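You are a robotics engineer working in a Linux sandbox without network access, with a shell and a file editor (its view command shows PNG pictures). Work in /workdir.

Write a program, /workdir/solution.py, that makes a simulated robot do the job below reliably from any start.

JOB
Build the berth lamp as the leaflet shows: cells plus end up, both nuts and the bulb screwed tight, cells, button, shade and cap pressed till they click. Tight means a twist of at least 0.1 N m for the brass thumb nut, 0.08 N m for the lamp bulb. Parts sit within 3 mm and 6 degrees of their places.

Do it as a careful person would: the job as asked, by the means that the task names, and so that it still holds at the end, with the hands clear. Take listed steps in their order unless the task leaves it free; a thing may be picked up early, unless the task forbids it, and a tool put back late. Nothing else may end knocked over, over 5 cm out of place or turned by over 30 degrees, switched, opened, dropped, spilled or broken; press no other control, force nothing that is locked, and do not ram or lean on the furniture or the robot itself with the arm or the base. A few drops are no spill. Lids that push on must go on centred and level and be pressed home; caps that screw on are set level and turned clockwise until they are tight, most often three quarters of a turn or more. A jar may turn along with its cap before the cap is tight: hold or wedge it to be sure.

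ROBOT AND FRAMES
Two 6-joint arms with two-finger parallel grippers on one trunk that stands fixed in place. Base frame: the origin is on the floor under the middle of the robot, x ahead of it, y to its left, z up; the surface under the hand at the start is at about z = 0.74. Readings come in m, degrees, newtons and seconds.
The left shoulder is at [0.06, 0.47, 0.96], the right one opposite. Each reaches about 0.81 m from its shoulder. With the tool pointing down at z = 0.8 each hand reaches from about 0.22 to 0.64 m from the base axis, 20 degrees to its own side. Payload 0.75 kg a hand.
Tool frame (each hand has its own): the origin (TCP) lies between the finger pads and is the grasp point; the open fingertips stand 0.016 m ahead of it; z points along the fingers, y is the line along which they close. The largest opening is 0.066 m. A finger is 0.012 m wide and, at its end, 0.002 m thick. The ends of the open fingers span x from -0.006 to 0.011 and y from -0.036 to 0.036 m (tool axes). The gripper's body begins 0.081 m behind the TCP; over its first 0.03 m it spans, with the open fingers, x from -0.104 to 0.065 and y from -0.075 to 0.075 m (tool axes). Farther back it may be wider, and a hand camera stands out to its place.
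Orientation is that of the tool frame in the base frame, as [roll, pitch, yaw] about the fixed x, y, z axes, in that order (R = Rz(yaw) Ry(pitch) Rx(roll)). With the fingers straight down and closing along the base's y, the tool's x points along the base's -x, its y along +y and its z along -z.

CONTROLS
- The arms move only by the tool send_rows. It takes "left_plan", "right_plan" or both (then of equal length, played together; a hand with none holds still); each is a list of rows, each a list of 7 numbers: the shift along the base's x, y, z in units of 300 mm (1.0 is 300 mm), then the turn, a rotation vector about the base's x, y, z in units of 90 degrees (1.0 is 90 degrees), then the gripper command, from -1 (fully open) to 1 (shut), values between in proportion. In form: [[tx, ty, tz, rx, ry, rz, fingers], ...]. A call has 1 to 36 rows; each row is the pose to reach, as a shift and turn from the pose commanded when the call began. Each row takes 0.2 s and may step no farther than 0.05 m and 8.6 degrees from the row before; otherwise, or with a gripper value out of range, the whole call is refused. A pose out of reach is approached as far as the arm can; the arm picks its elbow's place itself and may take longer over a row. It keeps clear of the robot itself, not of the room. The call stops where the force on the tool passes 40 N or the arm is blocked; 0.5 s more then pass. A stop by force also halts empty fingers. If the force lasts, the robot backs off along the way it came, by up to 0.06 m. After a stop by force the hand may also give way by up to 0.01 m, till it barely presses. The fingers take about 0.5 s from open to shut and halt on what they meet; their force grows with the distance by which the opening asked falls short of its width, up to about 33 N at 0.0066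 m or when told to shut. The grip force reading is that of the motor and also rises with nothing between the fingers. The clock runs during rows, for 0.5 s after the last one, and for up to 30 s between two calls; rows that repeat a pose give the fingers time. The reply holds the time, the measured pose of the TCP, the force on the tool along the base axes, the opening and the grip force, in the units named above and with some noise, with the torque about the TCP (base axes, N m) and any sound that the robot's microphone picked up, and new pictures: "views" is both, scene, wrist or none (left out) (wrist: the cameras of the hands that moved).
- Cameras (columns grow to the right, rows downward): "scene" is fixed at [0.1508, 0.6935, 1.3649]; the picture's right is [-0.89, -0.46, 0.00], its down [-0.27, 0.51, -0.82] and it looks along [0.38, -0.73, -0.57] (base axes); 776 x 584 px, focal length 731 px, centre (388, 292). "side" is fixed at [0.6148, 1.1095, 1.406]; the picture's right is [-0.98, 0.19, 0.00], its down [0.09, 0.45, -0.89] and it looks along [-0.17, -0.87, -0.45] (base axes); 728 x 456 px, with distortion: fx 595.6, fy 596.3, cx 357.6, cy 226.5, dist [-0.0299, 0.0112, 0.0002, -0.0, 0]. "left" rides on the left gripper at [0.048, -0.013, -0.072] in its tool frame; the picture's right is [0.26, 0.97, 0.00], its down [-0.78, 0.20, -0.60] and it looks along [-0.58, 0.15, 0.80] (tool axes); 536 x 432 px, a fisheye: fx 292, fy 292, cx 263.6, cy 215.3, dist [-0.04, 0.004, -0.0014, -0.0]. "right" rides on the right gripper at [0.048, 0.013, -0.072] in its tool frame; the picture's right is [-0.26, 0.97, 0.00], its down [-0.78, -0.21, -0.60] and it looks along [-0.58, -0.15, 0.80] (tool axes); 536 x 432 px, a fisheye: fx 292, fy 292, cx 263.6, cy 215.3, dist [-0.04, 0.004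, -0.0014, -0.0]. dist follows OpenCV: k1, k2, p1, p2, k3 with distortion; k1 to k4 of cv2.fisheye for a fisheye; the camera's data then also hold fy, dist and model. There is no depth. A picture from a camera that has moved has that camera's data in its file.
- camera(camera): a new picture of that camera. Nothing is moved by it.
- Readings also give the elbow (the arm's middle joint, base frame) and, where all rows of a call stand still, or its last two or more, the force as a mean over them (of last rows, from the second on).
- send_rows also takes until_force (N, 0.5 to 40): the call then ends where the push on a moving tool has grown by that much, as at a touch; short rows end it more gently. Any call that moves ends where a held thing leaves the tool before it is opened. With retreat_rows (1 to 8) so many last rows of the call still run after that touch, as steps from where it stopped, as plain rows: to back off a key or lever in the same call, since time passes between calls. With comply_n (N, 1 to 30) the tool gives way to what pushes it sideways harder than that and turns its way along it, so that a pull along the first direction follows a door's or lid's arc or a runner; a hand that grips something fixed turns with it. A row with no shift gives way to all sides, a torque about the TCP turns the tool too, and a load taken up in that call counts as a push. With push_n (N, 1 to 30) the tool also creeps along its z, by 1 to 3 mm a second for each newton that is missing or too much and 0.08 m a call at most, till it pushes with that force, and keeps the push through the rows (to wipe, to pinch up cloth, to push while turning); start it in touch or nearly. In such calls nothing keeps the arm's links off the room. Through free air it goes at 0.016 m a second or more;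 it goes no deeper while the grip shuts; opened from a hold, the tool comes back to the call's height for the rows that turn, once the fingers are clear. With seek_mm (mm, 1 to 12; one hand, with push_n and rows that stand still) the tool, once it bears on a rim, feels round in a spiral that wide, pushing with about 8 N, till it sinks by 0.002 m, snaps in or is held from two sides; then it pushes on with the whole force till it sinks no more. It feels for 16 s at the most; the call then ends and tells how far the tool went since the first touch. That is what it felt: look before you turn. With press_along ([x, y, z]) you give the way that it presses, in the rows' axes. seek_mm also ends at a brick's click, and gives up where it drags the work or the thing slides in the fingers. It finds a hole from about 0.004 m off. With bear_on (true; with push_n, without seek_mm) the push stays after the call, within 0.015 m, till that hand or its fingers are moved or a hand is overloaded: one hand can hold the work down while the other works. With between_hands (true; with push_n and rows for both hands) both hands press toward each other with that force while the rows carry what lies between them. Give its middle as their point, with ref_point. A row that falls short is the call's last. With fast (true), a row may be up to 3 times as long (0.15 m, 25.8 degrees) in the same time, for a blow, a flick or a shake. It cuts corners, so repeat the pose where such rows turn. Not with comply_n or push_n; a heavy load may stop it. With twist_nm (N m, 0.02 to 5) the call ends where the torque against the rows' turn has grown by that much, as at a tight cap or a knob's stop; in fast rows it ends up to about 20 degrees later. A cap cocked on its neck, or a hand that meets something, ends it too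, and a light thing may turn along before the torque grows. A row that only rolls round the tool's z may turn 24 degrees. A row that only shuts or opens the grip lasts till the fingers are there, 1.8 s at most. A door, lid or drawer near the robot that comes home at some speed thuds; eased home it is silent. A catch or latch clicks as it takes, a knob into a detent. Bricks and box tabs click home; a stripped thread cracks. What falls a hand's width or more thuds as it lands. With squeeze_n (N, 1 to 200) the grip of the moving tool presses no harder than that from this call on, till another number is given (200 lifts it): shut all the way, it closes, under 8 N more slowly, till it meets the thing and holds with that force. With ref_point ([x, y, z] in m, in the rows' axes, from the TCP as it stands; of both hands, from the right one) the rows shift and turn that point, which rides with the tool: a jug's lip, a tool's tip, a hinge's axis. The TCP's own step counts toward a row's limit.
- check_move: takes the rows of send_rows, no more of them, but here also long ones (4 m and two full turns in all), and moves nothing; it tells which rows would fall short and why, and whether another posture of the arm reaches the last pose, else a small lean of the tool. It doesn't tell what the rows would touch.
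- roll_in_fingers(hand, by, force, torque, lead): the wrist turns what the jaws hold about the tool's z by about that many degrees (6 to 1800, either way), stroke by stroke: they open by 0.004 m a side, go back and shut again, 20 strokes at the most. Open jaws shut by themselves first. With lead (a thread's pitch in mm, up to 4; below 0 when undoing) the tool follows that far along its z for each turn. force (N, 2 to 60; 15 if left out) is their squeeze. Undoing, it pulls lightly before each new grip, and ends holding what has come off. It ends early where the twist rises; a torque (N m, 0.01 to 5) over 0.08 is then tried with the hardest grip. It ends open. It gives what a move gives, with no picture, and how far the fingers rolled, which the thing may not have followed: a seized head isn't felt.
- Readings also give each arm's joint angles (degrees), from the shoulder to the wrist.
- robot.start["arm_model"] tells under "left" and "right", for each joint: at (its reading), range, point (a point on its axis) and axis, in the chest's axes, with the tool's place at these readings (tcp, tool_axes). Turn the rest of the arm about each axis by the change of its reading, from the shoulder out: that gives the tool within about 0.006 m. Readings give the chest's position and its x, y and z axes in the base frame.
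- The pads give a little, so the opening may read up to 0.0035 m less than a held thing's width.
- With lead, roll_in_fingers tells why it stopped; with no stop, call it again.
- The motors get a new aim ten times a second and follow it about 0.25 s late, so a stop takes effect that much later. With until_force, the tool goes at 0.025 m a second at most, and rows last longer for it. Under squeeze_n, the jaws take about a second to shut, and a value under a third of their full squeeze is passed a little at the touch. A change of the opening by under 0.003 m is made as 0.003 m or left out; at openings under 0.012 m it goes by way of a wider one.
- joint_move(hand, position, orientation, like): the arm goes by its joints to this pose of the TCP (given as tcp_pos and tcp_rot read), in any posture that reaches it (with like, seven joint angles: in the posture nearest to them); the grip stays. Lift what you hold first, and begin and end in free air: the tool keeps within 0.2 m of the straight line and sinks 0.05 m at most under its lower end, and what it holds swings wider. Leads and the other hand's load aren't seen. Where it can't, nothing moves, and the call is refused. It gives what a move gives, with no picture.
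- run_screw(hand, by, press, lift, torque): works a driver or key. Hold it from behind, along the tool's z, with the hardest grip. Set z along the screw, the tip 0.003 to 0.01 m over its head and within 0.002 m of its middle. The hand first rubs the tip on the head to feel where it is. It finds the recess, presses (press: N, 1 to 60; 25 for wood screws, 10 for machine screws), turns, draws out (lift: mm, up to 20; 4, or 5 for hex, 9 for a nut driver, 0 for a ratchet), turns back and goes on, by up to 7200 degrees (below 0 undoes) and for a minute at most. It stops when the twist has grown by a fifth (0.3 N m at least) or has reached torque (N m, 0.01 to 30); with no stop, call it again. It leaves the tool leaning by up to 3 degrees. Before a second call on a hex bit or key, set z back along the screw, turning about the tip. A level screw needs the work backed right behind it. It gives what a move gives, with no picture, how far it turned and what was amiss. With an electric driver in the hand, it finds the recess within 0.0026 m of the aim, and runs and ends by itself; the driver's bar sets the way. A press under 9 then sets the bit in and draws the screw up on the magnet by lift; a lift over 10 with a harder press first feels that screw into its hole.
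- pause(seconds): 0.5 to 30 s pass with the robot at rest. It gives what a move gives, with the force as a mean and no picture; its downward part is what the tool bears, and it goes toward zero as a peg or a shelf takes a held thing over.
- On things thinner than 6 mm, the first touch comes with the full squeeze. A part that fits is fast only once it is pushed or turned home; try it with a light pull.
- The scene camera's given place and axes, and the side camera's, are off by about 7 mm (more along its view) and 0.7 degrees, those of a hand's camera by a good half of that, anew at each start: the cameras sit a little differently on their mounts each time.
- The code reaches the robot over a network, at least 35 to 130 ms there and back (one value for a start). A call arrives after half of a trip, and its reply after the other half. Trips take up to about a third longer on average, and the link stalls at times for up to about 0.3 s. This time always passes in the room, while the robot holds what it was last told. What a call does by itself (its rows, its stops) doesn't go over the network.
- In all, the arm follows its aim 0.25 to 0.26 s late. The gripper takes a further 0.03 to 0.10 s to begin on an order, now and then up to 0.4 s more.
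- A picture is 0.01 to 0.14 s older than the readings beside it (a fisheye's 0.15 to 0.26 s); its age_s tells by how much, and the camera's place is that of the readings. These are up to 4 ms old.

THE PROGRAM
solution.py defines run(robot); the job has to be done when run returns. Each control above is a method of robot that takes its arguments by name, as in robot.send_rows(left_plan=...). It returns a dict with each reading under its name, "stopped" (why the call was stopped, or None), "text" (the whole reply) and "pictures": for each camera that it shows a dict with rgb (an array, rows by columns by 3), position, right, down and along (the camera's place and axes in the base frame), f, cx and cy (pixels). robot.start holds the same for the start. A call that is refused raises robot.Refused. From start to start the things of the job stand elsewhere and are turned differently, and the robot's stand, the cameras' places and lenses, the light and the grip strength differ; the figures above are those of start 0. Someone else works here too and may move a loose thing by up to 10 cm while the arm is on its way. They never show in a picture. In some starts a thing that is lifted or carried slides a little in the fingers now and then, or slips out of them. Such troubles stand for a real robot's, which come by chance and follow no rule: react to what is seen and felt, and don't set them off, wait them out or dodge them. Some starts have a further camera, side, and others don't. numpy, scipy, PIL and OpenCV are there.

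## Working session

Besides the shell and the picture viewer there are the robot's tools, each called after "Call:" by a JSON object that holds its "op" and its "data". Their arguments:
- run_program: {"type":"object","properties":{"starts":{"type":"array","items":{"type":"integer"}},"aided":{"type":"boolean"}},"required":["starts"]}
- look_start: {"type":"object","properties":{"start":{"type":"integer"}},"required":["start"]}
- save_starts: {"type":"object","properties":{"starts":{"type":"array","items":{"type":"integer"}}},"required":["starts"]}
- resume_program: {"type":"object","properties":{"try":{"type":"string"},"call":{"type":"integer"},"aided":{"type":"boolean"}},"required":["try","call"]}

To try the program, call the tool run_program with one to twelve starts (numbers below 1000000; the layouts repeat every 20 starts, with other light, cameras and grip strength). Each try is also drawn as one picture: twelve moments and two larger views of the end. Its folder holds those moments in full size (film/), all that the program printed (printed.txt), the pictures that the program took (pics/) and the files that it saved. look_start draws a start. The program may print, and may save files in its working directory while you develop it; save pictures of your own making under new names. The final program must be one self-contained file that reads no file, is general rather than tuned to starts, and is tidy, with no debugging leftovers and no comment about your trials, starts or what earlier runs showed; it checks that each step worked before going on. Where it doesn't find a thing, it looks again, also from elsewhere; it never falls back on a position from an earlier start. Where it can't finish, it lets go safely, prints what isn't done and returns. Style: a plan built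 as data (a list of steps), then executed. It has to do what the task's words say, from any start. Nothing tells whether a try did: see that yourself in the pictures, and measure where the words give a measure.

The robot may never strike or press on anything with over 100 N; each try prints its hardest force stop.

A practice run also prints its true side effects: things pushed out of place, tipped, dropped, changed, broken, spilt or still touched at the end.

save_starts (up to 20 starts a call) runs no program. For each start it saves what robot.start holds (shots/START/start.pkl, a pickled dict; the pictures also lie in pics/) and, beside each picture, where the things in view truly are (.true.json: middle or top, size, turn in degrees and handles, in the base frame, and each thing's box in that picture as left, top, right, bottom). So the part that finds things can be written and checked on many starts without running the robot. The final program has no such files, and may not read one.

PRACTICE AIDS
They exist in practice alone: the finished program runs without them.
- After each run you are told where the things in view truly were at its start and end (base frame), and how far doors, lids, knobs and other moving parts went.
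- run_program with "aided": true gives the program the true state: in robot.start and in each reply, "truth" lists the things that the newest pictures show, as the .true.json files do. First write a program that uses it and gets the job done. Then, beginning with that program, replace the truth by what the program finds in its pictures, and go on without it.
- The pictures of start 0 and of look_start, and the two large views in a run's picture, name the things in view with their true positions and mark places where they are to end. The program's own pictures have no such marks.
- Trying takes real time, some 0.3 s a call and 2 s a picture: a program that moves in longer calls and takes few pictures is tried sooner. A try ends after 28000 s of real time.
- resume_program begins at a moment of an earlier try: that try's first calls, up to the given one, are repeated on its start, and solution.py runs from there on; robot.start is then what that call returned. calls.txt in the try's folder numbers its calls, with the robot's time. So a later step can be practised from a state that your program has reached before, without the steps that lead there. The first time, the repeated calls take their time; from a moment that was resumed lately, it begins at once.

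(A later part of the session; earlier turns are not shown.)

```bash
cd /workdir && cat src/e_bench.py
```

```text
# ---------------------------------------------------------------- what is where

LENIENCE = 0.45


def sliding(shift, angle):
    """The covariance of a thing that can only slide and turn on a level top."""
    return spread([shift, shift, 0.05], [0.03, 0.03, angle])


class Part(Body):
    def __init__(self, kind, at):
        super().__init__(kind.solids, at)
        self.kind, self.seen_from = kind, np.inf

    def move_to(self, T):
        """Takes a new pose; of those that look the same, the nearest."""
        spins = 360 if self.kind.is_round else 2 if self.kind is PLATE else 1
        self.pose = max(T @ pose(rotation=about(2, np.arange(spins) * 2 * np.pi / spins)),
                        key=lambda twin: np.sum(twin[:3, :3] * self.pose[:3, :3]))

    @property
    def middle(self):
        return apply(self.pose, self.kind.middle)

    @property
    def tilt(self):
        return angle_between(self.pose[:3, 2], EZ)


class Evidence:
    """How much better each pixel of a view suits each material than what the known bodies would show there."""

    PITCH = 4

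    def __init__(self, view, bodies):
        self.view, self.bodies = view, bodies
        columns, rows = -(-view.size // self.PITCH)
        pixels = np.mgrid[:rows, :columns][::-1].reshape(2, -1).T * self.PITCH + (self.PITCH - 1) / 2
        expected = np.where(view.shows(pixels), view.cast(bodies, pixels)[1], ANY)
        self.usual = np.zeros(view.codes.shape, np.float32)
        for colour in np.unique(expected):
            near = cv2.dilate(self.spread_out(expected == colour), np.ones((5, 5)))
            np.maximum(self.usual, near * ODDS[colour][view.codes], out=self.usual)
        self.unknown = self.spread_out(expected == ANY)

    def spread_out(self, flags):
        """A picture of full size from a flag for each sampled pixel."""
        width, height = self.view.size
        flags = np.uint8(flags).reshape(-(-height // self.PITCH), -1)
        return flags.repeat(self.PITCH, 0).repeat(self.PITCH, 1)[:height, :width]

    def weigh(self, pixels, colours):
        x, y = (np.clip(np.rint(pixels[..., k]), 0, self.view.size[k] - 1).astype(int) for k in (0, 1))
        odds = (ODDS[colours, self.view.codes[y, x]] + 0.25) / (self.usual[y, x] + 0.12)
        return np.where(self.unknown[y, x], 0, np.log(odds))

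    def blobs(self, kind):
        """The middles of unexplained patches that have the kind's colour and about its size, the likeliest first."""
        odd = np.uint8(ODDS[kind.colour][self.view.codes] > np.maximum(self.usual + 0.2, 0.4))
        odd = cv2.morphologyEx(cv2.morphologyEx(odd, cv2.MORPH_CLOSE, np.ones((3, 3))), cv2.MORPH_OPEN, np.ones((2, 2)))
        _, _, stats, middles = cv2.connectedComponentsWithStats(odd)
        places = self.view.on_level(middles[1:], TABLE_Z + kind.middle[2] / 2 + 6 * MM)
        radius = self.view.focal[0] * kind.reach / np.linalg.norm(places - self.view.eye, axis=1)
        size = stats[1:, cv2.CC_STAT_AREA] / radius ** 2
        order = np.argsort(np.abs(np.log(size / 1.5)))
        return [middles[1 + k] for k in order if 0.12 < size[k] < 9 and stats[1 + k, cv2.CC_STAT_AREA] > 12]

    def patch(self, part):
        """Evenly spread pixels that the part would cover, its materials there, the pixels' pitch and the share in view."""
        radius = 1.2 * self.view.focal[0] * part.kind.reach / norm(part.middle - self.view.eye)
        pixels = self.view.project(part.middle) + np.mgrid[-16:17, -16:17].reshape(2, -1).T * radius / 16
        depth, colours = cast([part], self.view.eye, self.view.rays(pixels))[:2]
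        covered = np.isfinite(depth)
        seen = covered & self.view.shows(pixels)
        seen[seen] = depth[seen] < self.view.cast(self.bodies, pixels[seen])[0] + 2 * MM
        return pixels[seen], colours[seen], radius / 16, seen.sum() / max(covered.sum(), 1)

    def support(self, part):
        """The evidence for the part: its sum, its mean against the usual one, and the share of the part in view."""
        pixels, colours, pitch, share = self.patch(part)
        total = self.weigh(pixels, colours).sum()
        return total * pitch ** 2, total / max(len(pixels), 1) / part.kind.vivid, share

    def slide(self, part):
        """Shifts the part along the table to where the evidence for it is greatest, and gives that evidence."""
        pixels, colours, pitch, _ = self.patch(part)
        shifts = np.mgrid[-7:8, -7:8].reshape(2, -1).T * pitch
        totals = self.weigh(pixels + shifts[:, None], colours).sum(1) - 0.01 * np.linalg.norm(shifts, axis=1)
        place = self.view.on_level(self.view.project(part.middle) + shifts[totals.argmax()], part.middle[2])
        part.pose = shifted(part.pose, place - part.middle)
        return totals.max() * pitch ** 2


class Bench:
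    """The arms, and all that is known of the things on the table."""

    def __init__(self, robot):
        self.robot = robot
        self.arms = [Arm(robot, side) for side in ('left', 'right')]
        self.table, self.platform = Body(TABLE, pose([0.55, 0, BOARD_Z])), Body(PLATFORM, pose())
        self.board, self.parts, self.foot_doubt = None, [], sliding(3, 3)

    def all_of(self, kind):
        return [part for part in self.parts if part.kind is kind]

    @property
    def foot(self):
        return next(iter(self.all_of(FOOT)), None)

    def lamp(self):
        return [part for part in self.parts if part.moves_with(self.foot)]

    def ground(self):
        return [self.table, self.platform] + ([self.board] if self.board else [])

    def hand(self, arm):
        return Body(PALM + fingers(arm.gap), arm.tool)

    def others(self, arm, *apart):
        """What an arm's camera may see, apart from these bodies and what the arm holds."""
        hands = [self.hand(other) for other in self.arms if other is not arm]
        return [body for body in self.ground() + self.parts + hands if body not in apart and body is not arm.held]

    def floor(self, points):
        """The height of the table or the board under points."""
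        on_board = (np.abs(apply(inverse(self.board.pose), points)[..., :2]) < BOARD_SIZE / 2).all(-1)
        return np.where(on_board, BOARD_Z, TABLE_Z)

    def near_edge(self, part):
        return np.ptp(self.floor(apply(part.pose, part.kind.skin * 1.2))) > 0

    def settled(self, part):
        """The part sunk as low as tipping it a little lets it, as when it leans on the board's edge."""
        angles = np.arange(-24, 25, 3) * DEG
        tips = (about(0, angles)[:, None] @ about(1, angles)).reshape(-1, 3, 3) @ part.pose[:3, :3]
        points = (part.kind.skin - part.kind.middle) @ np.swapaxes(tips, 1, 2)
        heights = (self.floor(part.middle + points) - points[..., 2]).max(1)
        middle = np.r_[part.middle[:2], heights.min()]
        return Part(part.kind, pose(middle, tips[heights.argmin()]) @ pose(-part.kind.middle))

    def picture(self, arm):
        view = View(self.robot.camera(camera=arm.side)['pictures'][arm.side], arm.grey)
        from_camera = inverse(arm.calibration.mount())
        view.pose, view.doubt = arm.calibration.expect(arm.q)
        view.arm, view.riders = arm, [Body(fingers(arm.gap), from_camera)]
        if arm.held:
            view.riders.append(Body(arm.held.solids, from_camera @ arm.in_hand))
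        view.rebalance(self.others(arm))
        arm.grey = view.grey
        return view

    def find_mount(self, arm):
        """Finds where the hand's camera truly sits, by the fingers at two openings in its pictures."""
        mount, covariance = arm.calibration.mount(), spread(4, 0.35)
        for gap in (0.02, FULL_GAP):
            arm.open(gap)
            view = self.picture(arm)
            view.pose, view.riders = mount, []
            fit = Fit([view], [Body(fingers(arm.gap), pose())], {view: covariance}).roughly(2000).finely()
            mount, covariance = view.pose, fit.covariance(view) + spread(0.3, 0.02)
        arm.calibration = Calibration(arm.chain, mount, covariance)

    def fit_scene(self, view, foot_doubt):
        """Fits the view's pose and the lamp's to the picture, and tells the share of the lamp's edges that it shows."""
        free = {view: view.doubt, self.board: sliding(0.01, 0.001), **({self.foot: foot_doubt} if self.foot else {})}
        bodies = [self.board, *self.lamp()]
        fit = Fit([view], bodies, free, self.others(view.arm, *bodies))
        if max(np.trace(doubt[:3, :3]) for doubt in free.values()) > (3 * MM) ** 2:
            fit.roughly()
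        fit.finely(lenience=LENIENCE)
        return fit, (fit.hits[1:].sum() + 10) / (fit.edges[1:].sum() + 10)

    def register(self, view):
        """Corrects the view's pose, its arm and the lamp by the picture, searching wider if the lamp seems pushed."""
        arm = view.arm
        fit, view.lamp_share = self.fit_scene(view, self.foot_doubt + sliding(0.2, 0.2))
        for shift, angle, enough in ((3, 4, 0.62), (10, 12, 0.45)):
            if view.lamp_share < enough:
                poses = [mover.pose for mover in fit.movers]
                fit.undo()
                wider, share = self.fit_scene(view, sliding(shift, angle))
                if share > view.lamp_share + 0.1 and wider.hits.sum() > fit.hits.sum() + 10:
                    fit, view.lamp_share = wider, share
                else:
                    fit.move_to(poses)
        if fit.hits.sum() < 25 or fit.share < 0.2:
            fit.undo()
            return fit
        arm.calibration.learn(view.pose, fit.covariance(view))
        if self.foot:
            self.foot_doubt = fit.covariance(self.foot)
        if arm.held:
            arm.held.pose = arm.tool @ arm.in_hand
        return fit

    def touched(self, shift=0.7):
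        """The lamp may have slid by about this much (mm)."""
        self.foot_doubt = self.foot_doubt + sliding(shift, shift)

    def look(self, arm):
        view = self.picture(arm)
        self.register(view)
        return view

    def refit(self, part, views, *apart):
        """Fits a resting part to these views; one that leans is less sure of its height and its tilt."""
        rise, lean = (3, 6) if abs(np.sin(2 * part.tilt)) > 0.07 else (0.5, 1)
        shift = max(2, part.kind.reach / MM / 10)
        fit = Fit(views, [part], {part: spread([shift, shift, rise], [lean, lean, 6])},
                  self.others(views[-1].arm, part, *apart), spacing=3.0)
        return (fit.roughly(300) if shift > 4 else fit).finely((5, 3, 2, 2))

    def confirm(self, part, view):
        """Fits a resting part anew, if the view shows it about where it was."""
        twin = Part(part.kind, part.pose)
        edges = self.refit(twin, [view], part).share
        mean = Evidence(view, self.others(view.arm, part)).support(twin)[1]
        if edges > 0.3 and mean > 0.4:
            part.move_to(twin.pose)
        return edges > 0.3 and mean > 0.4

    def fit_load(self, view, in_hand, shift, angle):
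        """Fits the held part, which may have slid (mm) and swung (degrees) from a pose in the fingers."""
        tool, riders, view.riders = view.arm.tool, view.riders, view.riders[:1]
        part = Part(view.arm.held.kind, tool @ in_hand)
        doubt = spread([shift, 0.4, shift], [1, angle, 1], tool[:3, :3])
        fit = Fit([view], [part], {part: hinged(doubt, part.place - apply(tool, TIP))}, self.others(view.arm), spacing=3.0)
        (fit.roughly() if shift > 2 else fit).finely((5, 3, 2, 2), LENIENCE)
        view.riders = riders
        return fit, inverse(tool) @ part.pose

    def guesses(self, kind, view, pixel):
        """The ways in which a part of this kind may rest behind a pixel."""
        for attitude, floor in itertools.product(kind.attitudes(18), (TABLE_Z, BOARD_Z)):
            middle = view.on_level(pixel, apply(kind.resting(attitude, 0, 0, floor), kind.middle)[2])
            if floor in self.floor(middle + kind.reach / 3 * np.array([EX, EY, -EX, -EY])):
                yield Part(kind, kind.resting(attitude, *middle[:2], floor))

    def racked(self, view, pixel):
        """The ways in which a cell may stand in the rack behind a pixel."""
        for hole, k in itertools.product(RACK_HOLES, range(9)):
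            at = pose(np.array([*hole, 10]) * MM, turn(heading(k * np.pi / 4) * (k > 0) * 14 * DEG))
            cell = Part(CELL, self.board.pose @ at @ pose(-7 * MM * EZ))
            if norm(view.on_level(pixel, cell.middle[2]) - cell.middle) < 0.025:
                yield cell

    def identify(self, kind, evidence, pixel, *known):
        """The part of this kind that best explains the surroundings of a pixel, if any does."""
        view = evidence.view
        parts = sorted(self.guesses(kind, view, pixel), key=lambda part: -evidence.slide(part))[:6]
        for part in [part for part in parts[:3] if self.near_edge(part)]:
            for _ in range(2):
                part = self.settled(part)
                evidence.slide(part)
            parts.append(part)
        if kind is CELL:
            parts += sorted(self.racked(view, pixel), key=lambda part: -evidence.support(part)[0])[:3]
        best, most = None, 0
        for part in parts + [Part(kind, part.pose) for part in known]:
            edges = self.refit(part, [view], *known).share
            total, mean, share = evidence.support(part)
            part.seen_from, part.merit = norm(part.middle - view.eye), min(mean, 1.1) * edges
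            if mean > 0.55 and share > 0.5 and part.merit > 0.27 and total * (0.2 + edges) > most:
                best, most = part, total * (0.2 + edges)
        if best and kind is BUTTON and self.is_reversed(best, view, *known):
            best.pose = best.pose @ pose(BUTTON.height * EZ, about(0, np.pi))
        return best

    def is_reversed(self, button, view, known=None):
        """Whether a fitted button points the wrong way, by the dark hole in its underside or else by what was known."""
        shows_top = (view.eye - button.middle) @ button.pose[:3, 2] > 0
        ring = about(2, np.arange(16) * np.pi / 8) @ EX * MM
        points = np.multiply.outer([1, 2, 5, 6.5], ring) + shows_top * BUTTON.height * EZ
        x, y = np.moveaxis(view.project(apply(button.pose, points)).astype(np.float32), -1, 0)
        middle, around = cv2.remap(view.image, x, y, cv2.INTER_LINEAR).reshape(2, -1).mean(1)
        if known and 0.7 < middle / around < 0.9:
            return button.pose[:3, 2] @ known.pose[:3, 2] < 0
        return shows_top == (middle < 0.8 * around)

    def loose(self):
        return [part for part in self.parts if not part.carrier and all(part is not arm.held for arm in self.arms)]

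    def missing(self):
        return [kind for k, kind in enumerate(STOCK) if STOCK[:k].count(kind) >= len(self.all_of(kind))]

    def check_known(self, view):
        """Identifies anew the loose parts that a view shows changed, or from nearer by; forgets those that are gone."""
        for part in self.loose():
            distance = norm(part.middle - view.eye)
            if part.kind is FOOT or distance > 0.4 or not view.shows(view.project(part.middle)):
                continue
            evidence = Evidence(view, self.others(view.arm, part))
            _, mean, share = evidence.support(part)
            if share > 0.7 and (mean < 0.5 or distance < 0.7 * part.seen_from):
                found = self.identify(part.kind, evidence, view.project(part.middle), part)
                if found:
                    part.move_to(found.pose)
                    part.seen_from = distance
                elif mean < 0.3 and share > 0.85:
                    self.parts.remove(part)

    def find_missing(self, view):
        evidence = None
        for kind in self.missing():
            evidence = evidence or Evidence(view, self.others(view.arm))
            found = [self.identify(kind, evidence, pixel) for pixel in evidence.blobs(kind)[:5]]
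            found = [part for part in found if part and part.middle[0] > 0.2]
            if found:
                self.parts.append(max(found, key=lambda part: part.merit))
                evidence = None

    def find_board(self, view):
        """Finds the board as the oblong that holds the most grey and has the most of the table's green around it."""
        pitch = 5 * MM
        places = np.moveaxis(np.mgrid[0.2:1:pitch, -0.7:0.7:pitch, BOARD_Z:1], 0, -1)[:, :, 0]
        pixels = view.project(places)
        view.rebalance([self.table])
        greyness = view.shows(pixels) * (view.suits(pixels, GREY) - view.suits(pixels, MAT))
        inside, around = (cv2.boxFilter(greyness, -1, np.int32(size[::-1] / pitch), normalize=False)
                          for size in (BOARD_SIZE, BOARD_SIZE + 0.04))
        board = Part(BOARD, pose(places.reshape(-1, 3)[(2 * inside - around).argmax()]))
        self.table.pose = board.pose
        view.rebalance([self.table, board])
        fit = Fit([view], [board], {view: spread(7, 0.7), board: sliding(12, 2)}, [self.table]).roughly(2000).finely()
        self.table.pose = board.pose
        self.board = board if fit.share > 0.2 else None
        return fit
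```

```bash
cd /workdir && cat src/d_arm.py
```

```text
# ---------------------------------------------------------------- arms

class Failed(Exception):
    """A step did not work this time."""


UPPER_ARM, ELBOW_OFFSET = np.hypot(0.05955, 0.3), np.arctan2(0.05955, 0.3)
FOREARM, HAND_LENGTH = 0.3, 0.19974
STIFFNESS = np.array([139, 230, 375, 49, 120, 15])
LIFT = np.eye(6)[1]
FULL_GAP = 0.066
RESOLUTION = np.repeat([0.1 * MM, 0.01 * DEG], 3)
COMB = np.interp(np.arange(20), [0, 3, 10, 19], [0, 1.5, -2, 2.5]) * MM


def stated_pose(position, angles):
    return pose(position, Rotation.from_euler('xyz', angles, degrees=True).as_matrix())


def gravity_load(q):
    """The torque of the arm's weight on each joint."""
    _, lift, elbow, roll, bend, _ = np.moveaxis(q, -1, 0)
    sine, cosine = np.sin(lift + elbow), np.cos(lift + elbow)
    at_elbow = 4.2 * sine + 0.9 * (np.cos(bend) * sine + np.sin(bend) * np.cos(roll) * cosine)
    return np.stack([0 * lift, 6.7 * np.sin(lift + ELBOW_OFFSET) + at_elbow, at_elbow,
                     -0.9 * np.sin(bend) * np.sin(roll) * sine,
                     0.9 * (np.sin(bend) * cosine + np.cos(bend) * np.cos(roll) * sine), 0 * lift], -1)


class Chain:
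    """An arm's geometry as its motors read it."""

    def __init__(self, shoulder):
        self.shoulder = np.asarray(shoulder, float)
        self.signs = np.where([1, 0, 0, 1, 0, 1], -np.sign(shoulder[1]), 1)

    def forward(self, q):
        a = np.moveaxis(q * self.signs, -1, 0)
        base = about(2, a[0])
        upper, fore = base @ about(1, a[1] + ELBOW_OFFSET), base @ about(1, a[1] + a[2])
        hand = fore @ about(2, a[3]) @ about(1, a[4]) @ about(2, a[5])
        return pose(self.shoulder + (UPPER_ARM * upper + FOREARM * fore + HAND_LENGTH * hand)[..., 2], hand)

    def backward(self, T):
        """The posture for a tool pose; out of reach, the arm is stretched."""
        x, y, z = np.moveaxis(T[..., :3, 3] - HAND_LENGTH * T[..., :3, 2] - self.shoulder, -1, 0)
        cosine = (x * x + y * y + z * z - UPPER_ARM ** 2 - FOREARM ** 2) / (2 * UPPER_ARM * FOREARM)
        elbow, swing = np.arccos(np.clip(cosine, -1, 1)), np.arctan2(y, x)
        lift = np.arctan2(np.hypot(x, y), z) - np.arctan2(FOREARM * np.sin(elbow), UPPER_ARM + FOREARM * np.cos(elbow))
        M = np.swapaxes(about(2, swing) @ about(1, lift + elbow), -1, -2) @ T[..., :3, :3]
        return self.signs * np.stack([swing, lift - ELBOW_OFFSET, elbow + ELBOW_OFFSET,
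                                      np.arctan2(M[..., 1, 2], M[..., 0, 2]), np.arccos(np.clip(M[..., 2, 2], -1, 1)),
                                      np.arctan2(M[..., 2, 1], -M[..., 2, 0])], -1)

    def rates(self, q, point=(0, 0, 0)):
        """How a point of the tool shifts, and how the tool turns, as each joint turns."""
        poses = self.forward(q + 1e-6 * np.eye(7, 6, -1)) @ pose(point)
        return np.array([difference(T, poses[0]) for T in poses[1:]]).T / 1e-6


def strain(q):
    """A cost of postures that grows toward the joints' limits and the arm's dead points."""
    low, high = np.array([[-100, -60, 30, -115, 16, -168], [130, 67.5, 150, 115, 120, 168]]) * DEG
    margin = np.minimum(q - low, high - q) / (np.array([20, 12, 25, 70, 30, 60]) * DEG)
    return np.where(margin.min(-1) < 0, np.inf, (np.maximum(1 - margin, 0) ** 2).sum(-1))


class Calibration:
    """A Kalman filter that learns from the hand camera's fitted poses where the tool truly is."""

    OFFSET, SAG, BASE, MOUNT, LOCAL = (slice(6 * k, 6 * k + 6) for k in range(5))
    ROUGHNESS = spread(0.5, 0.12)

    def __init__(self, chain, mount, mount_covariance):
        self.chain, self.first_mount = chain, mount
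        self.state = np.zeros(30)
        self.covariance = block_diag(np.diag((np.array([0.7, 0.7, 0.7, 2.5, 2.5, 2.5]) * DEG) ** 2),
                                     np.diag((np.array([0, 0.06, 0.12, 0.6, 0.6, 0]) * DEG) ** 2),
                                     spread([15, 15, 8], [0.3, 0.3, 1.2]), mount_covariance, self.ROUGHNESS)
        self.last = None

    def base(self, state):
        middle = pose([0.45, 0, TABLE_Z])
        return nudged(middle, state[self.BASE]) @ inverse(middle)

    def tool(self, q, state=None):
        state = self.state if state is None else state
        true = q + state[self.OFFSET] + state[self.SAG] * gravity_load(q)
        return nudged(self.base(state) @ self.chain.forward(true), state[self.LOCAL])

    def mount(self, state=None):
        return nudged(self.first_mount, (self.state if state is None else state)[self.MOUNT])

    def posture(self, T):
        true = self.chain.backward(inverse(self.base(self.state)) @ nudged(T, -self.state[self.LOCAL]))
        q = true - self.state[self.OFFSET]
        return q - self.state[self.SAG] * gravity_load(q)

    def forget(self, kept):
        fade = np.ones(len(self.state))
        fade[self.LOCAL] = kept
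        self.state, self.covariance = self.state * fade, self.covariance * np.outer(fade, fade)
        self.covariance[self.LOCAL, self.LOCAL] += (1 - kept ** 2) * self.ROUGHNESS

    def expect(self, q):
        """The camera's pose in this posture, and its covariance."""
        if self.last is not None:
            self.forget(0.97 * np.exp(-norm(q - self.last)))
        poses = [self.tool(q, s) @ self.mount(s) for s in self.state + 1e-6 * np.eye(31, 30, -1)]
        self.last, self.expected = q, poses[0]
        self.rates = np.array([difference(T, poses[0]) for T in poses[1:]]).T / 1e-6
        return poses[0], self.rates @ self.covariance @ self.rates.T

    def learn(self, camera, covariance):
        prior = self.rates @ self.covariance @ self.rates.T
        gain = self.covariance @ self.rates.T @ np.linalg.inv(prior)
        self.state = self.state + gain @ difference(camera, self.expected)
        self.covariance = self.covariance - gain @ (prior - covariance) @ gain.T


class Friction:
    """The joints sag, and stick till their aim leads them by some angle. This learns by how much."""

    SAG = np.array([0, 0.18, 0.06, 0.1, 0.1, 0]) * DEG
    SCATTER = np.array([0.07, 0.17, 0.2, 0.1, 0.18, 0.12]) * DEG

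    def __init__(self):
        self.state = np.array([[0, lead] for lead in (0.16, 1.17, 0.43, 0.16, 0.25, 0.2)]) * DEG
        self.covariance = np.array([np.diag([0.2 * DEG, 0.3 * lead]) ** 2 for lead in self.state[:, 1]])

    def aim(self, q, directions=0):
        bias, lead = self.state.T
        return q - self.SAG * gravity_load(q) + bias + directions * lead

    def learn(self, aim, q, directions):
        """Takes where the joints stopped under this aim, coming from these directions."""
        surprise = aim - self.aim(q, directions)
        for j in np.flatnonzero(directions):
            rate, P = np.array([1, directions[j]]), self.covariance[j]
            variance = rate @ P @ rate + self.SCATTER[j] ** 2
            gain = P @ rate / max(variance, surprise[j] ** 2 / 4)
            self.state[j] += gain * surprise[j]
            self.covariance[j] = P - np.outer(gain, rate @ P) + np.diag([0.3, 0.15]) ** 2 * self.SCATTER[j] ** 2


class Arm:
    """Moves one arm to true poses."""

    def __init__(self, robot, side):
        self.robot, self.side = robot, side
        self.chain = Chain(np.add(robot.start['arm_model'][side]['point'][1], robot.start['chest position']).round(3))
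        self.friction, self.heard = Friction(), []
        self.read(robot.start)
        mount = inverse(self.chain.forward(self.q)) @ View(robot.start['pictures'][side]).pose
        self.calibration = Calibration(self.chain, mount, spread(3.5, 0.35))
        self.lose_aim()
        self.grip = -1.0
        self.held = self.in_hand = self.as_taken = self.grey = None
        self.roll = np.eye(6)[5] * self.chain.signs
        self.outward, self.parked, self.held_gap = np.sign(self.chain.shoulder[1]), False, 0.0

    def read(self, reply):
        self.reply = reply
        reading = lambda name: np.array(reply[f'{self.side}_{name}'], float)
        q = np.delete(reading('joint angles'), 2) * DEG
        T = stated_pose(reading('tcp_pos'), reading('tcp_rot'))
        weights = 1 / np.repeat([0.1 * MM, 0.05 * DEG], 3)
        rows = np.vstack([self.chain.rates(q) * weights[:, None], np.eye(6) / (0.04 * DEG)])
        self.q = q + np.linalg.lstsq(rows, np.r_[weights * difference(T, self.chain.forward(q)), np.zeros(6)], None)[0]
        self.gap = float(reading('finger_gap'))
        self.heard.append(reply.get('heard') or '')

    @property
    def tool(self):
        return self.calibration.tool(self.q)

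    def posture(self, T):
        return self.calibration.posture(T)

    def call(self, control, **arguments):
        self.read(getattr(self.robot, control)(**arguments))
        if self.held:
            self.held.pose = self.tool @ self.in_hand
            if self.gap < 0.6 * self.held_gap:
                lost, self.held = self.held, None
                lost.seen_from = np.inf
                self.lose_aim()
                raise Failed(f'the {lost.kind.name} slipped out of the fingers')
        return self.reply

    def lose_aim(self):
        """After a call that has moved the aim by itself."""
        self.aim, self.aim_known = self.friction.aim(self.q), False
        self.commanded = self.chain.forward(self.aim)

    def regain_aim(self):
        """Gives the motors a known aim again, where the arm stands."""
        if not self.aim_known:
            self.lose_aim()
            position = self.commanded[:3, 3].round(4)
            angles = Rotation.from_matrix(self.commanded[:3, :3]).as_euler('xyz', degrees=True).round(1)
            self.call('joint_move', hand=self.side, position=position.tolist(), orientation=angles.tolist(),
                      like=np.insert(self.aim / DEG, 2, 0).tolist())
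            self.commanded, self.aim_known = stated_pose(position, angles), True

    def send(self, aims, **options):
        """Plays these joint aims, one a row, with more rows where a step is too long. Tells whether all were played.

        The robot rounds each row, so the commanded pose is kept by the rounded rows lest the two drift apart.
        """
        steps = []
        for before, aim in zip([self.aim, *aims], aims):
            step = difference(self.chain.forward(aim), self.chain.forward(before))
            turning = norm(step[3:]) / 8 if np.any(aim[:5] != before[:5]) else abs(aim[5] - before[5]) / 20
            count = int(max(norm(step[:3]) / 0.046, turning / DEG)) + 1
            steps += [before + (aim - before) * k / count for k in range(1, count + 1)]
        for first in range(0, len(steps), 36):
            batch = np.array(steps[first:first + 36])
            rows = np.rint([difference(T, self.commanded) / RESOLUTION for T in self.chain.forward(batch)]) * RESOLUTION
            plan = [[*(row / np.repeat([0.3, 90 * DEG], 3)).tolist(), float(self.grip)] for row in rows]
            self.call('send_rows', **{f'{self.side}_plan': plan}, views='none', **options)
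            self.aim, self.commanded = batch[-1], nudged(self.commanded, rows[-1])
            if self.reply['stopped'] or 'out of reach' in self.reply['text']:
                self.lose_aim()
                return False
        return True

    def aims(self, postures):
        """The aims that lead each moving joint through these postures, and the joints' last directions."""
        directions, turned, aims = np.zeros(6), self.q, []
        for q in postures:
            moving = np.abs(q - turned) > 0.02 * DEG
            directions, turned = np.where(moving, np.sign(q - turned), directions), np.where(moving, q, turned)
            aims.append(self.friction.aim(q, directions))
        return aims, directions

    def follow(self, postures, free=True):
        """Goes through these postures and lets the joints rest; in free air that teaches their friction."""
        before = self.q
        aims, directions = self.aims(postures)
        if not self.send(aims + aims[-1:] * 2 + [self.friction.aim(postures[-1])]):
            raise Failed(f'the {self.side} arm was stopped on its way')
        if free and self.aim_known:
            moved = (self.q - before) * directions > 0.05 * DEG
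            self.friction.learn(aims[-1], self.q, directions * (moved | (np.abs(postures[-1] - before) > 0.5 * DEG)))

    def line(self, T, pace):
        """The postures along the straight way to T, pace metres apart."""
        start = self.tool
        step = difference(T, start)
        count = int(max(norm(step[:3]) / pace, norm(step[3:]) / (6 * DEG))) + 1
        return list(self.posture(np.array([nudged(start, step * k / count) for k in range(1, count + 1)])))

    def go(self, T, pace=0.015, free=True):
        self.follow(self.line(T, pace), free)

    def exerting(self, force, point):
        """What the aim needs more for a point of the tool to exert this force."""
        return self.chain.rates(self.q, point)[:3].T @ force / STIFFNESS

    def push(self, force, point):
        """Pushes with a point of the tool, gradually and without leaving the place."""
        way = np.linalg.solve(self.chain.rates(self.q, point), np.r_[unit(force), 0, 0, 0])
        aim = self.friction.aim(self.q, np.tanh(2 * way)) + self.exerting(force, point)
        self.send([self.aim + (aim - self.aim) * min(k / 4, 1) for k in range(1, 7)])

    def bearing(self, push, point):
        """The aim at which the shoulder is about to sink, and a point of the tool bears down with that push."""
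        return self.friction.aim(self.q, LIFT) + self.exerting(-push * EZ, point)

    def comb(self, point, middle, reach=1.8 * MM, push=3.0):
        """Bears down, and slides a point of the tool to and fro about a middle, line by line. Yields after each line.

        The wrist alone does that: along the lines by its bend, which is stiff, and across them by its roll.
        """
        wrist = np.eye(6)[3:5]
        start, rates = self.bearing(push, point), self.chain.rates(self.q, point)[:2] @ wrist.T
        turned, rows = np.zeros(2), [start] * 3
        for k, (line, last) in enumerate(zip(COMB, [-1, *COMB])):
            if not self.send(rows):
                raise Failed(f'the {self.side} hand was stopped while feeling for a hole')
            yield
            directions = np.array([np.sign(line - last), (-1) ** k])
            error = np.linalg.solve(rates, (middle - apply(self.tool, point))[:2])
            turned += error + np.array([line, directions[1] * reach]) / np.linalg.norm(rates, axis=0)
            aim = start + (turned + directions * self.friction.state[3:5, 1]) @ wrist
            rows = [*np.linspace(self.aim, aim, 8)[1:], aim]

    def twist(self, angle, pace, pitch, push):
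        """Turns the last joint alone, clockwise and by steps, while the shoulder bears down and follows a thread.

        Yields the torque that the motor reads after each step.
        """
        start, way = self.bearing(push, TIP), self.roll - LIFT * pitch / (2 * np.pi) / self.chain.rates(self.q)[2, 1]
        for turned in np.arange(pace, angle + DEG, pace):
            if not self.send([start + way * turned] * 3):
                raise Failed(f'the {self.side} hand was stopped while screwing')
            yield -self.chain.forward(self.q)[:3, 2] @ self.reply[f'{self.side}_torque']

    def unwind(self, angle):
        """Turns the last joint alone to an angle, counted clockwise."""
        self.send([self.aim + self.roll * (angle - self.aim @ self.roll)] * 3)

    def relax(self):
        self.send([self.friction.aim(self.q)] * 2)

    def lowered(self, point, z):
        """The posture in which the shoulder alone has brought a point of the tool to the height z."""
        q = self.q
        for _ in range(3):
            q = q + LIFT * (z - apply(self.calibration.tool(q), point)[2]) / self.chain.rates(q, point)[2, 1]
        return q

    def take_aim(self, T, point, slack, tilt, height, tries=12):
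        """Hovers so that lowering the shoulder alone would bring a point of the tool to its place at pose T.

        Sticking joints move by jumps, so each try turns only those that are worth the risk.
        Tells whether that came within slack (mm) and tilt (degrees).
        """
        goal, scale = T @ pose(point), np.array([slack, slack, 0.2, tilt, tilt, tilt]) * np.repeat([MM, DEG], 3)
        for attempt in range(tries + 1):
            landing = self.lowered(point, goal[2, 3])
            error = difference(goal, self.calibration.tool(landing) @ pose(point)) / scale
            if max(norm(error[:2]), norm(error[3:5]), abs(error[5])) < 1 or attempt == tries:
                return attempt < tries
            rates = self.chain.rates(landing, point) / scale[:, None]
            rates = rates - np.outer(rates[:, 1], rates[2] / rates[2, 1])
            risks = 0.5 * ((rates * Friction.SCATTER) ** 2).sum(0) + 0.05
            options = []
            for chosen in list(itertools.product((0, 1), (0,), *[(0, 1)] * 4))[1:]:
                used = rates * chosen
                step = np.linalg.solve(used.T @ used + np.eye(6) / (4 * DEG) ** 2, used.T @ error)
                options.append((norm(error - rates @ step) ** 2 + risks @ chosen, step))
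            q = self.q + min(options, key=lambda option: option[0])[1]
            too_high = apply(self.calibration.tool(q), point)[2] - goal[2, 3] - height
            if abs(too_high) > 0.3 * height:
                q = q - LIFT * too_high / self.chain.rates(q, point)[2, 1]
            self.follow([q])

    def land(self, T, point, slack, tilt, height=5 * MM):
        """Comes down from above to a pose, as exactly as slack (mm) at a point of the tool and tilt (degrees) ask."""
        self.go(shifted(T, height * EZ), 0.008)
        self.take_aim(T, point, slack, tilt, height)
        self.follow([self.lowered(point, apply(T, point)[2])], free=False)

    def open(self, gap):
        grip, self.held = 1 - 2 * min(gap, FULL_GAP) / FULL_GAP, None
        if grip != self.grip:
            self.grip = grip
            self.send([self.aim] * 2)

    def shut(self, squeeze=200):
        self.grip = 1.0
        self.send([self.aim], squeeze_n=squeeze)

    def hold(self, part):
        """The fingers have shut on the part, and so have drawn its middle to theirs."""
        self.held, self.in_hand, self.held_gap = part, inverse(self.tool) @ part.pose, self.gap
        self.in_hand[1, 3] -= apply(self.in_hand, part.kind.middle)[1]
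        self.as_taken = self.in_hand
```

```bash
cd /workdir && cat src/f_plan.py src/b_models.py
```

```text
# ---------------------------------------------------------------- room to move

FINGER_SKIN = {sign: np.vstack([solids[0].skin(9 * MM), solids[1].skin(30 * MM)]) for sign, solids in FINGERS.items()}
PALM_SKIN = skin(PALM, 24 * MM)
AMPLE = 0.02


def hand_pose(point, yaw=0.0, lean=0.0, toward=0.0):
    """The tool pointing down with its camera at azimuth yaw + 180, then leaning its fingers toward an azimuth."""
    return pose(point, about(2, toward) @ about(1, -lean) @ about(2, yaw - toward) @ about(1, np.pi))


def hand_skin(gap):
    """Points on the hand, and the margin that each should keep: the farther from the fingertips, the more."""
    points = np.vstack([*(FINGER_SKIN[sign] + sign * gap / 2 * EY for sign in FINGER_SKIN), PALM_SKIN])
    return points, 0.05 * (TIP[2] - points[:, 2])


def room(poses, points, margins, obstacles):
    """For each pose, how far these points stay from the obstacles beyond their margins, up to AMPLE.

    The obstacles are bodies, each with the distance that is to be kept from it on top of that.
    """
    placed = (poses[:, None, :3, :3] @ points[..., None])[..., 0] + poses[:, None, :3, 3]
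    least = np.full(placed.shape[:2], AMPLE)
    for body, berth in obstacles:
        distance = body.distance(placed.reshape(-1, 3), AMPLE + berth + margins.max()).reshape(least.shape)
        least = np.minimum(least, distance - margins - berth)
    return least.min(1)


def crowding(clearance):
    """A cost that grows as the room shrinks, and steeply once it is used up."""
    return np.exp(-np.maximum(clearance, 0) / (2 * MM)) + (np.minimum(clearance, 0) / (0.7 * MM)) ** 2


def lean_of(poses):
    return np.arccos(np.clip(-poses[..., 2, 2], -1, 1))


class Choice:
    """Tool poses in an array with a cost each. The room around one is reckoned only when it would be the best."""

    def __init__(self, arm, poses, costs, clearance):
        self.poses, self.clearance = poses, clearance
        self.costs = costs + strain(arm.posture(poses)) + strain(arm.posture(shifted(poses, 0.04 * EZ))) / 2
        self.costs[lean_of(poses) > 62 * DEG] = np.inf
        self.checked = ~np.isfinite(self.costs)

    def check(self, row):
        """Adds the crowding to the cheapest unchecked poses of a row; False if its best pose was checked already."""
        if self.checked[row, self.costs[row].argmin()]:
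            return False
        columns = np.argsort(np.where(self.checked[row], np.inf, self.costs[row]))[:8]
        columns = columns[~self.checked[row, columns]]
        self.costs[row, columns] += crowding(self.clearance(row, self.poses[row, columns]))
        self.checked[row, columns] = True
        return True

    def best(self, row):
        return self.poses[row, self.costs[row].argmin()]


def cheapest(*choices):
    """The row whose best poses cost least together, and that cost."""
    while True:
        totals = sum(choice.costs.min(1) for choice in choices)
        row = totals.argmin()
        if not any(choice.check(row) for choice in choices):
            return row, totals[row]


class Grip:
    """A way to hold a part: the tool's pose in the part's frame."""

    def __init__(self, at, width, cost):
        self.pose, self.width, self.cost = at, width, cost
        self.opening = min(width + 10 * MM, FULL_GAP)


def grips_of(kind, most_slant=175):
    """Grips across a part, at slants to its axis up to the given one; a small part may also be taken by its ends."""
    grips = []
    for (i, height), (j, depth) in itertools.product(enumerate(kind.heights), enumerate(kind.depths)):
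        for slant in np.arange(-most_slant, most_slant + 1, 5) * DEG:
            middle = TIP if slant else TIP - 2 * MM * EX
            at = pose(height * EZ, about(1, np.pi + slant)) @ pose(depth * EZ - middle)
            grips.append(Grip(at, kind.width, 0.3 * i + 0.3 * j))
    if kind in (CELL, NUT, BUTTON) and most_slant >= 90:
        for sign in (1, -1):
            at = pose(kind.middle, about(0, sign * np.pi / 2)) @ pose(3.5 * MM * EZ - TIP)
            grips.append(Grip(at, kind.height, 1.0))
    return grips


def spun(T, count=24):
    """The pose turned about its own z in even steps, beginning with its x as upright as can be."""
    up = T[2, :3] if abs(T[2, 2]) < 0.9 else EX
    return T @ pose(rotation=about(2, azimuth(up) + np.arange(count) * 2 * np.pi / count))


class Mover(Bench):
    """Plans the hands' poses and the ways between them."""

    def obstacles(self, arm, *apart):
        berths = {self.table: 0.3 * MM, self.board: 0.3 * MM, self.platform: 0.012}
        found = [(body, berths.get(body, 1.5 * MM if body in self.parts else 0.025)) for body in self.others(arm, *apart)]
        return found + ([(Body(SURROUNDINGS, self.board.pose), 0)] if self.board else [])

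    def clearance(self, arm, poses, gap, *apart, rise=0.0):
        """The room that the hand has at these poses, and on its way up from them."""
        obstacles = self.obstacles(arm, *apart)
        steps = np.arange(0, rise + 1e-6, 0.015)
        return np.min([room(shifted(poses, step * EZ), *hand_skin(gap), obstacles) for step in steps], 0)

    def park(self, arm):
        if not arm.parked:
            self.move(arm, hand_pose([0.28, 0.42 * arm.outward, 1.0]))
            arm.parked = True

    def travel(self, arm, T):
        """Goes to a pose, with the other arm out of the way."""
        self.park(next(other for other in self.arms if other is not arm))
        arm.parked = False
        self.move(arm, T)

    def move(self, arm, T):
        """Goes straight up till there is room, across by the joints as high as it takes, and straight down to a pose."""
        points, margins = hand_skin(arm.gap)
        if arm.held:
            points = np.vstack([points, apply(arm.in_hand, arm.held.kind.skin)])
            margins = np.r_[margins, np.zeros(len(arm.held.kind.skin))]
        obstacles = self.obstacles(arm)
        space = lambda postures: np.minimum(room(arm.calibration.tool(postures), points, margins, obstacles), 0.015)

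        def way_up(start):
            postures = arm.posture(shifted(start, np.arange(12)[:, None] * 0.01 * EZ))
            return postures[:1 + np.argmax(space(postures) - np.isinf(strain(postures)))]

        arm.regain_aim()
        up, down, ways = way_up(arm.tool), way_up(T)[::-1], []
        for rise in np.array([0, 4, 8, 14, 22, 32]) * DEG:
            corners, way = [up[-1], up[-1] - rise * LIFT, down[0] - rise * LIFT, down[0]], [up[-1]]
            for a, b in zip(corners, corners[1:]):
                count = int(np.ceil(np.abs((b - a) / [3.5, 3, 4, 7, 7, 7.5]).max() / DEG))
                way += [a + (b - a) * k / count for k in range(1, count + 1)] + [b] * int(rise > 0)
            least = space(np.linspace(way[:-1], way[1:], 4, endpoint=False).reshape(-1, 6)).min() if way[1:] else AMPLE
            ways.append((least, way))
            if least > space(np.array([up[-1], down[0]])).min() - 3 * MM:
                break
        arm.follow([*up[1:], *max(ways, key=lambda way: way[0])[1], *down[:-1], down[-1]])

    def viewpoint(self, arm, point, spot, along=None, lowest=0.0):
        """A pose that has a point at a spot of the tool's frame, seen aslant from above and, if given, along a line."""
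        angles = np.arange(0, 360, 20) * DEG
        yaw, lean, toward = (a.ravel() for a in np.meshgrid(angles, np.array([0, 15, 30, 42]) * DEG, angles))
        poses = hand_pose(point, yaw, lean, toward) @ pose(-np.asarray(spot, float))
        sight = unit(point - (poses @ arm.calibration.mount())[:, :3, 3])
        costs = (8 * (sight[:, 2] + 0.85)) ** 2 + lean + np.where(poses[:, 2, 3] < lowest, np.inf, 0)
        costs += 0.2 * np.abs(arm.posture(poses) - arm.q).max(1) - 0.3 * sight @ unit((self.board.place - point) * [1, 1, 0])
        if along is not None:
            costs += 6 * (sight @ np.cross(EZ, along)) ** 2
        choice = Choice(arm, poses[None], costs[None], lambda _, some: self.clearance(arm, some, FULL_GAP) - 0.01)
        if cheapest(choice)[1] > 30:
            raise Failed(f'the {arm.side} hand has no room to look from')
        return choice.best(0)

    def plan_move(self, arm, part, grips, goals, costs=0.0):
        """The best grip to take a part to one of these poses: its cost, the grip, and the tool's pose to take it."""
        holds = np.array([grip.pose for grip in grips])[:, None]
        spins = spun(part.pose)
        takes = spins @ holds
        clearance = lambda row, poses: self.clearance(arm, poses, grips[row].opening, part, rise=0.03)
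        take_costs = np.array([[grip.cost] for grip in grips]) + lean_of(takes) ** 2 + (takes[..., 2, 1] / 0.25) ** 2
        if part.kind.is_round:
            puts = goals @ holds
        else:
            puts = goals @ (inverse(part.pose) @ takes).reshape(-1, 1, 4, 4)
            takes, take_costs, grips = takes.reshape(-1, 1, 4, 4), take_costs.reshape(-1, 1), np.repeat(grips, len(spins))
        take = Choice(arm, takes, take_costs, clearance)
        put = Choice(arm, puts, costs + lean_of(puts) ** 2 + (puts[..., 2, 1] / 0.25) ** 2, clearance)
        row, cost = cheapest(take, put)
        return cost, grips[row], take.best(row)

    def plan_put(self, arm, goals, costs=0.0, wound=False):
        """The best of these poses for the part in hand, and its cost; if wound, one that leaves a long turn to the wrist."""
        puts = (goals @ inverse(arm.in_hand))[None]
        costs = costs + wound * (arm.posture(puts) @ arm.roll + np.pi)
        put = Choice(arm, puts, costs + lean_of(puts) ** 2 + (puts[..., 2, 1] / 0.25) ** 2,
                     lambda _, poses: self.clearance(arm, poses, arm.gap + 10 * MM, rise=0.03))
        return cheapest(put)[1], put.best(0) @ arm.in_hand


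# ---------------------------------------------------------------- models (mm)

TABLE_Z, BOARD_Z = 0.740, 0.752
TABLE = [block(640, 1100, -30, -12, MAT, (-180, 0)), *[block(110, 290, -30, -12, MAT, (195, y)) for y in (-405, 405)]]
RACK_HOLES = [(-80, 124), (-80, 160), (-80, 196)]
RING = (-80, -125)
BOARD_SIZE = np.array([0.25, 0.6])
BOARD_MODEL = [block(250, 600, -12, -0.4, WOOD), block(238.8, 589, -1, 0, GREY),
         block(26, 100, 0, 14, WOOD, RACK_HOLES[1], [rod(7.6, 3, 14, WOOD, hole) for hole in RACK_HOLES]),
         rod(15, 0, 13.5, WOOD, RING, [rod(7.5, 1, 13.5, WOOD, RING)])]

WELLS = [(26, 0), (0, 0), (-26, 0)]
POSTS = [(0, 40), (0, -40)]
PIN = (-77, 0)
FOOT_MODEL = [Lathe([(59, 0), (61.8, 2.5), (61.8, 16.8), (60.8, 18)], BLUE),
        rod(60.8, 18, 23.2, BLUE, bores=[rod(56.7, 18.05, 23.2, BLUE)]), rod(56.71, 17, 18.06, BLUE),
        block(36.5, 35, 0, 15.8, BLUE, (-73.25, 0)), rod(2.1, 15.8, 28, DARK, PIN),
        block(72, 20, 18, 26.2, DARK, bores=[rod(7.15, 18.2, 26.2, HOLE, well) for well in WELLS]),
        *[rod(4.66, 18, 58.8, BRASS, post) for post in POSTS], *[rod(2.5, 58.8, 72.8, BRASS, post) for post in POSTS]]

PLATE_MODEL = [prism([(a * x, b * y) for x, y in ((12, 48), (38, 12)) for a in (-1, 1) for b in (-1, 1)], 0, 2.8, GREEN,
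               [rod(3.1, 0, 2.8, HOLE, post) for post in POSTS]),
         rod(10.45, 2.8, 16.9, WHITE, bores=[rod(7.1, 4, 16.9, HOLE)])]
CELL_MODEL = [rod(6.95, 0, 0.5, STEEL), rod(6.95, 0.5, 37.6, GREEN), rod(6.95, 37.6, 48.4, WHITE), rod(2.7, 48.4, 50.2, STEEL)]
NUT_MODEL = [rod(7.2, 0, 3.6, BRASS, bores=[rod(2.7, 0, 3.6, HOLE)]),
             Lathe([(7.9, 3.6), (8.9, 4), (8.9, 21.7), (8.1, 24)], BRASS, bores=[rod(2.7, 3.6, 24, HOLE)])]
BULB_MODEL = [rod(6.75, 0, 15.4, STEEL),
              Lathe([(7.1, 15.4), (12.5, 21.5), (12.5, 45.1), (10.4, 49.9), (8.8, 52.6)], CREAM)]
BUTTON_MODEL = [Lathe([(9.9, 0), (9.9, 14.7), (9.2, 16)], DARK)]
SHADE_MODEL = [Lathe([(56, 0), (56, 81.5), (50.3, 95.6), (36.6, 105.7), (21, 110)], WHITE),
         rod(21, 110, 126, WHITE, bores=[rod(17.8, 111, 126, HOLE)])]
CAP_MODEL = [Lathe([(24.9, 0), (24.9, 15.2), (15, 19), (1, 21)], BLUE)]


def finger(sign):
    """A finger with its inner edge at y = 0: the wedge, and the knuckle that hides things from the camera."""
    wedge = [(-1.3, 0.08, 16.3), (8.8, 0.08, 16.3), (-1.3, 1.43, 16.3), (8.8, 1.43, 16.3),
             (15.4, 3.44, -18.7), (15.4, 18.3, -18.7), (-26.2, 6.9, -54.7), (-26.2, 16, -54.7)]
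    side = [(15, -17), (22, -21), (29, -27), (33, -37), (31, -47), (27, -81), (-24, -81), (-24, -55)]
    knuckle = [(x, y, z) for x, z in side for y in (0.096 * (16 - max(z, -55)), 27)]
    return [Hull([(x, sign * y, z) for x, y, z in corners], colour)
            for corners, colour in ((wedge, DARK), (knuckle, ANY))]


TIP = np.array([3.5, 0, 16.3]) * MM
FINGERS = {sign: finger(sign) for sign in (1, -1)}


def fingers(gap):
    return [solid.moved(sign * gap / 2 * EY) for sign in FINGERS for solid in FINGERS[sign]]


PALM = [block(50, 150, -110, -81, ANY), block(70, 76, -215, -110, ANY),
        Hull([(x, y, z) for x, z in ((25, -95), (40, -72), (58, -72), (65, -85), (50, -110)) for y in (-26, 26)], ANY),
        Hull([(x, y, z) for x, z in ((-25, -110), (-62, -79), (-104, -95), (-96, -125), (-55, -135))
              for y in (-22, 22)], ANY)]

PLATFORM = [block(400, 1400, 0, 835, ANY)]
SURROUNDINGS = [Hull([(x, y, z) for x, z in ((160, -12), (335, 255), (400, -12)) for y in (-310, 310)], ANY),
                Hull([(x, y, z) for x, y0, z in ((5, 420, -12), (70, 385, -12), (230, 385, -12), (60, 440, 135),
                                                 (200, 440, 135)) for y in (y0, 600)], ANY),
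                block(160, 200, -12, 70, ANY, (100, -510))]


class Kind:
    """A sort of part: its model, the material that gives it away, and how strongly that does so as a rule.

    A round part looks the same when turned about its axis; one that tumbles may lie on its side or its top.
    It is gripped across its width, at one of the heights and with the fingertips one of the depths beyond (mm).
    """

    def __init__(self, name, solids, colour, vivid, width=0, heights=(), depths=(), is_round=True, tumbles=False):
        self.name, self.solids, self.colour, self.vivid = name, solids, colour, vivid
        self.width, self.heights, self.depths = width * MM, np.array(heights) * MM, np.array(depths) * MM
        self.is_round, self.tumbles = is_round, tumbles
        self.skin = skin(solids, max(solid.reach for solid in solids) / 4)
        self.height = self.skin[:, 2].max()
        self.middle = EZ * (self.skin[:, 2].min() + self.height) / 2
        self.reach = np.linalg.norm(self.skin - self.middle, axis=1).max()

    def attitudes(self, count):
        """The ways in which it may rest, at count headings."""
        headings = about(2, np.arange(count) * 2 * np.pi / count)
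        upright = [np.eye(3)] if self.is_round else list(headings)
        return upright + ([about(1, np.pi), *(headings @ about(1, np.pi / 2))] if self.tumbles else [])

    def resting(self, attitude, x, y, floor):
        """Its pose with its middle above x, y and its lowest point on a floor."""
        offset = attitude @ self.middle
        return pose([x - offset[0], y - offset[1], floor - (self.skin @ attitude[2]).min()], attitude)


BOARD = Kind('parts board', BOARD_MODEL, GREY, 2.0, is_round=False)
FOOT = Kind('lamp foot', FOOT_MODEL, BLUE, 2.0, 20.8, is_round=False)
PLATE = Kind('contact plate', PLATE_MODEL, GREEN, 1.9, 20.9, [11], [5, 3], is_round=False)
CAP = Kind('shade cap', CAP_MODEL, BLUE, 2.2, 49.8, [9], [5, 3])
SHADE = Kind('lamp shade', SHADE_MODEL, WHITE, 0.8, 42, [120], [5])
BULB = Kind('lamp bulb', BULB_MODEL, CREAM, 1.8, 25, [36], [8, 5], tumbles=True)
CELL = Kind('cell', CELL_MODEL, GREEN, 1.5, 13.9, [42, 34, 25], [7, 4.5, 3], tumbles=True)
BUTTON = Kind('button', BUTTON_MODEL, DARK, 1.5, 19.4, [10], [5, 3], tumbles=True)
NUT = Kind('thumb nut', NUT_MODEL, BRASS, 2.1, 17.6, [16, 12], [7, 4], tumbles=True)
STOCK = [FOOT, PLATE, CAP, SHADE, BULB, CELL, CELL, CELL, BUTTON, NUT, NUT]
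```

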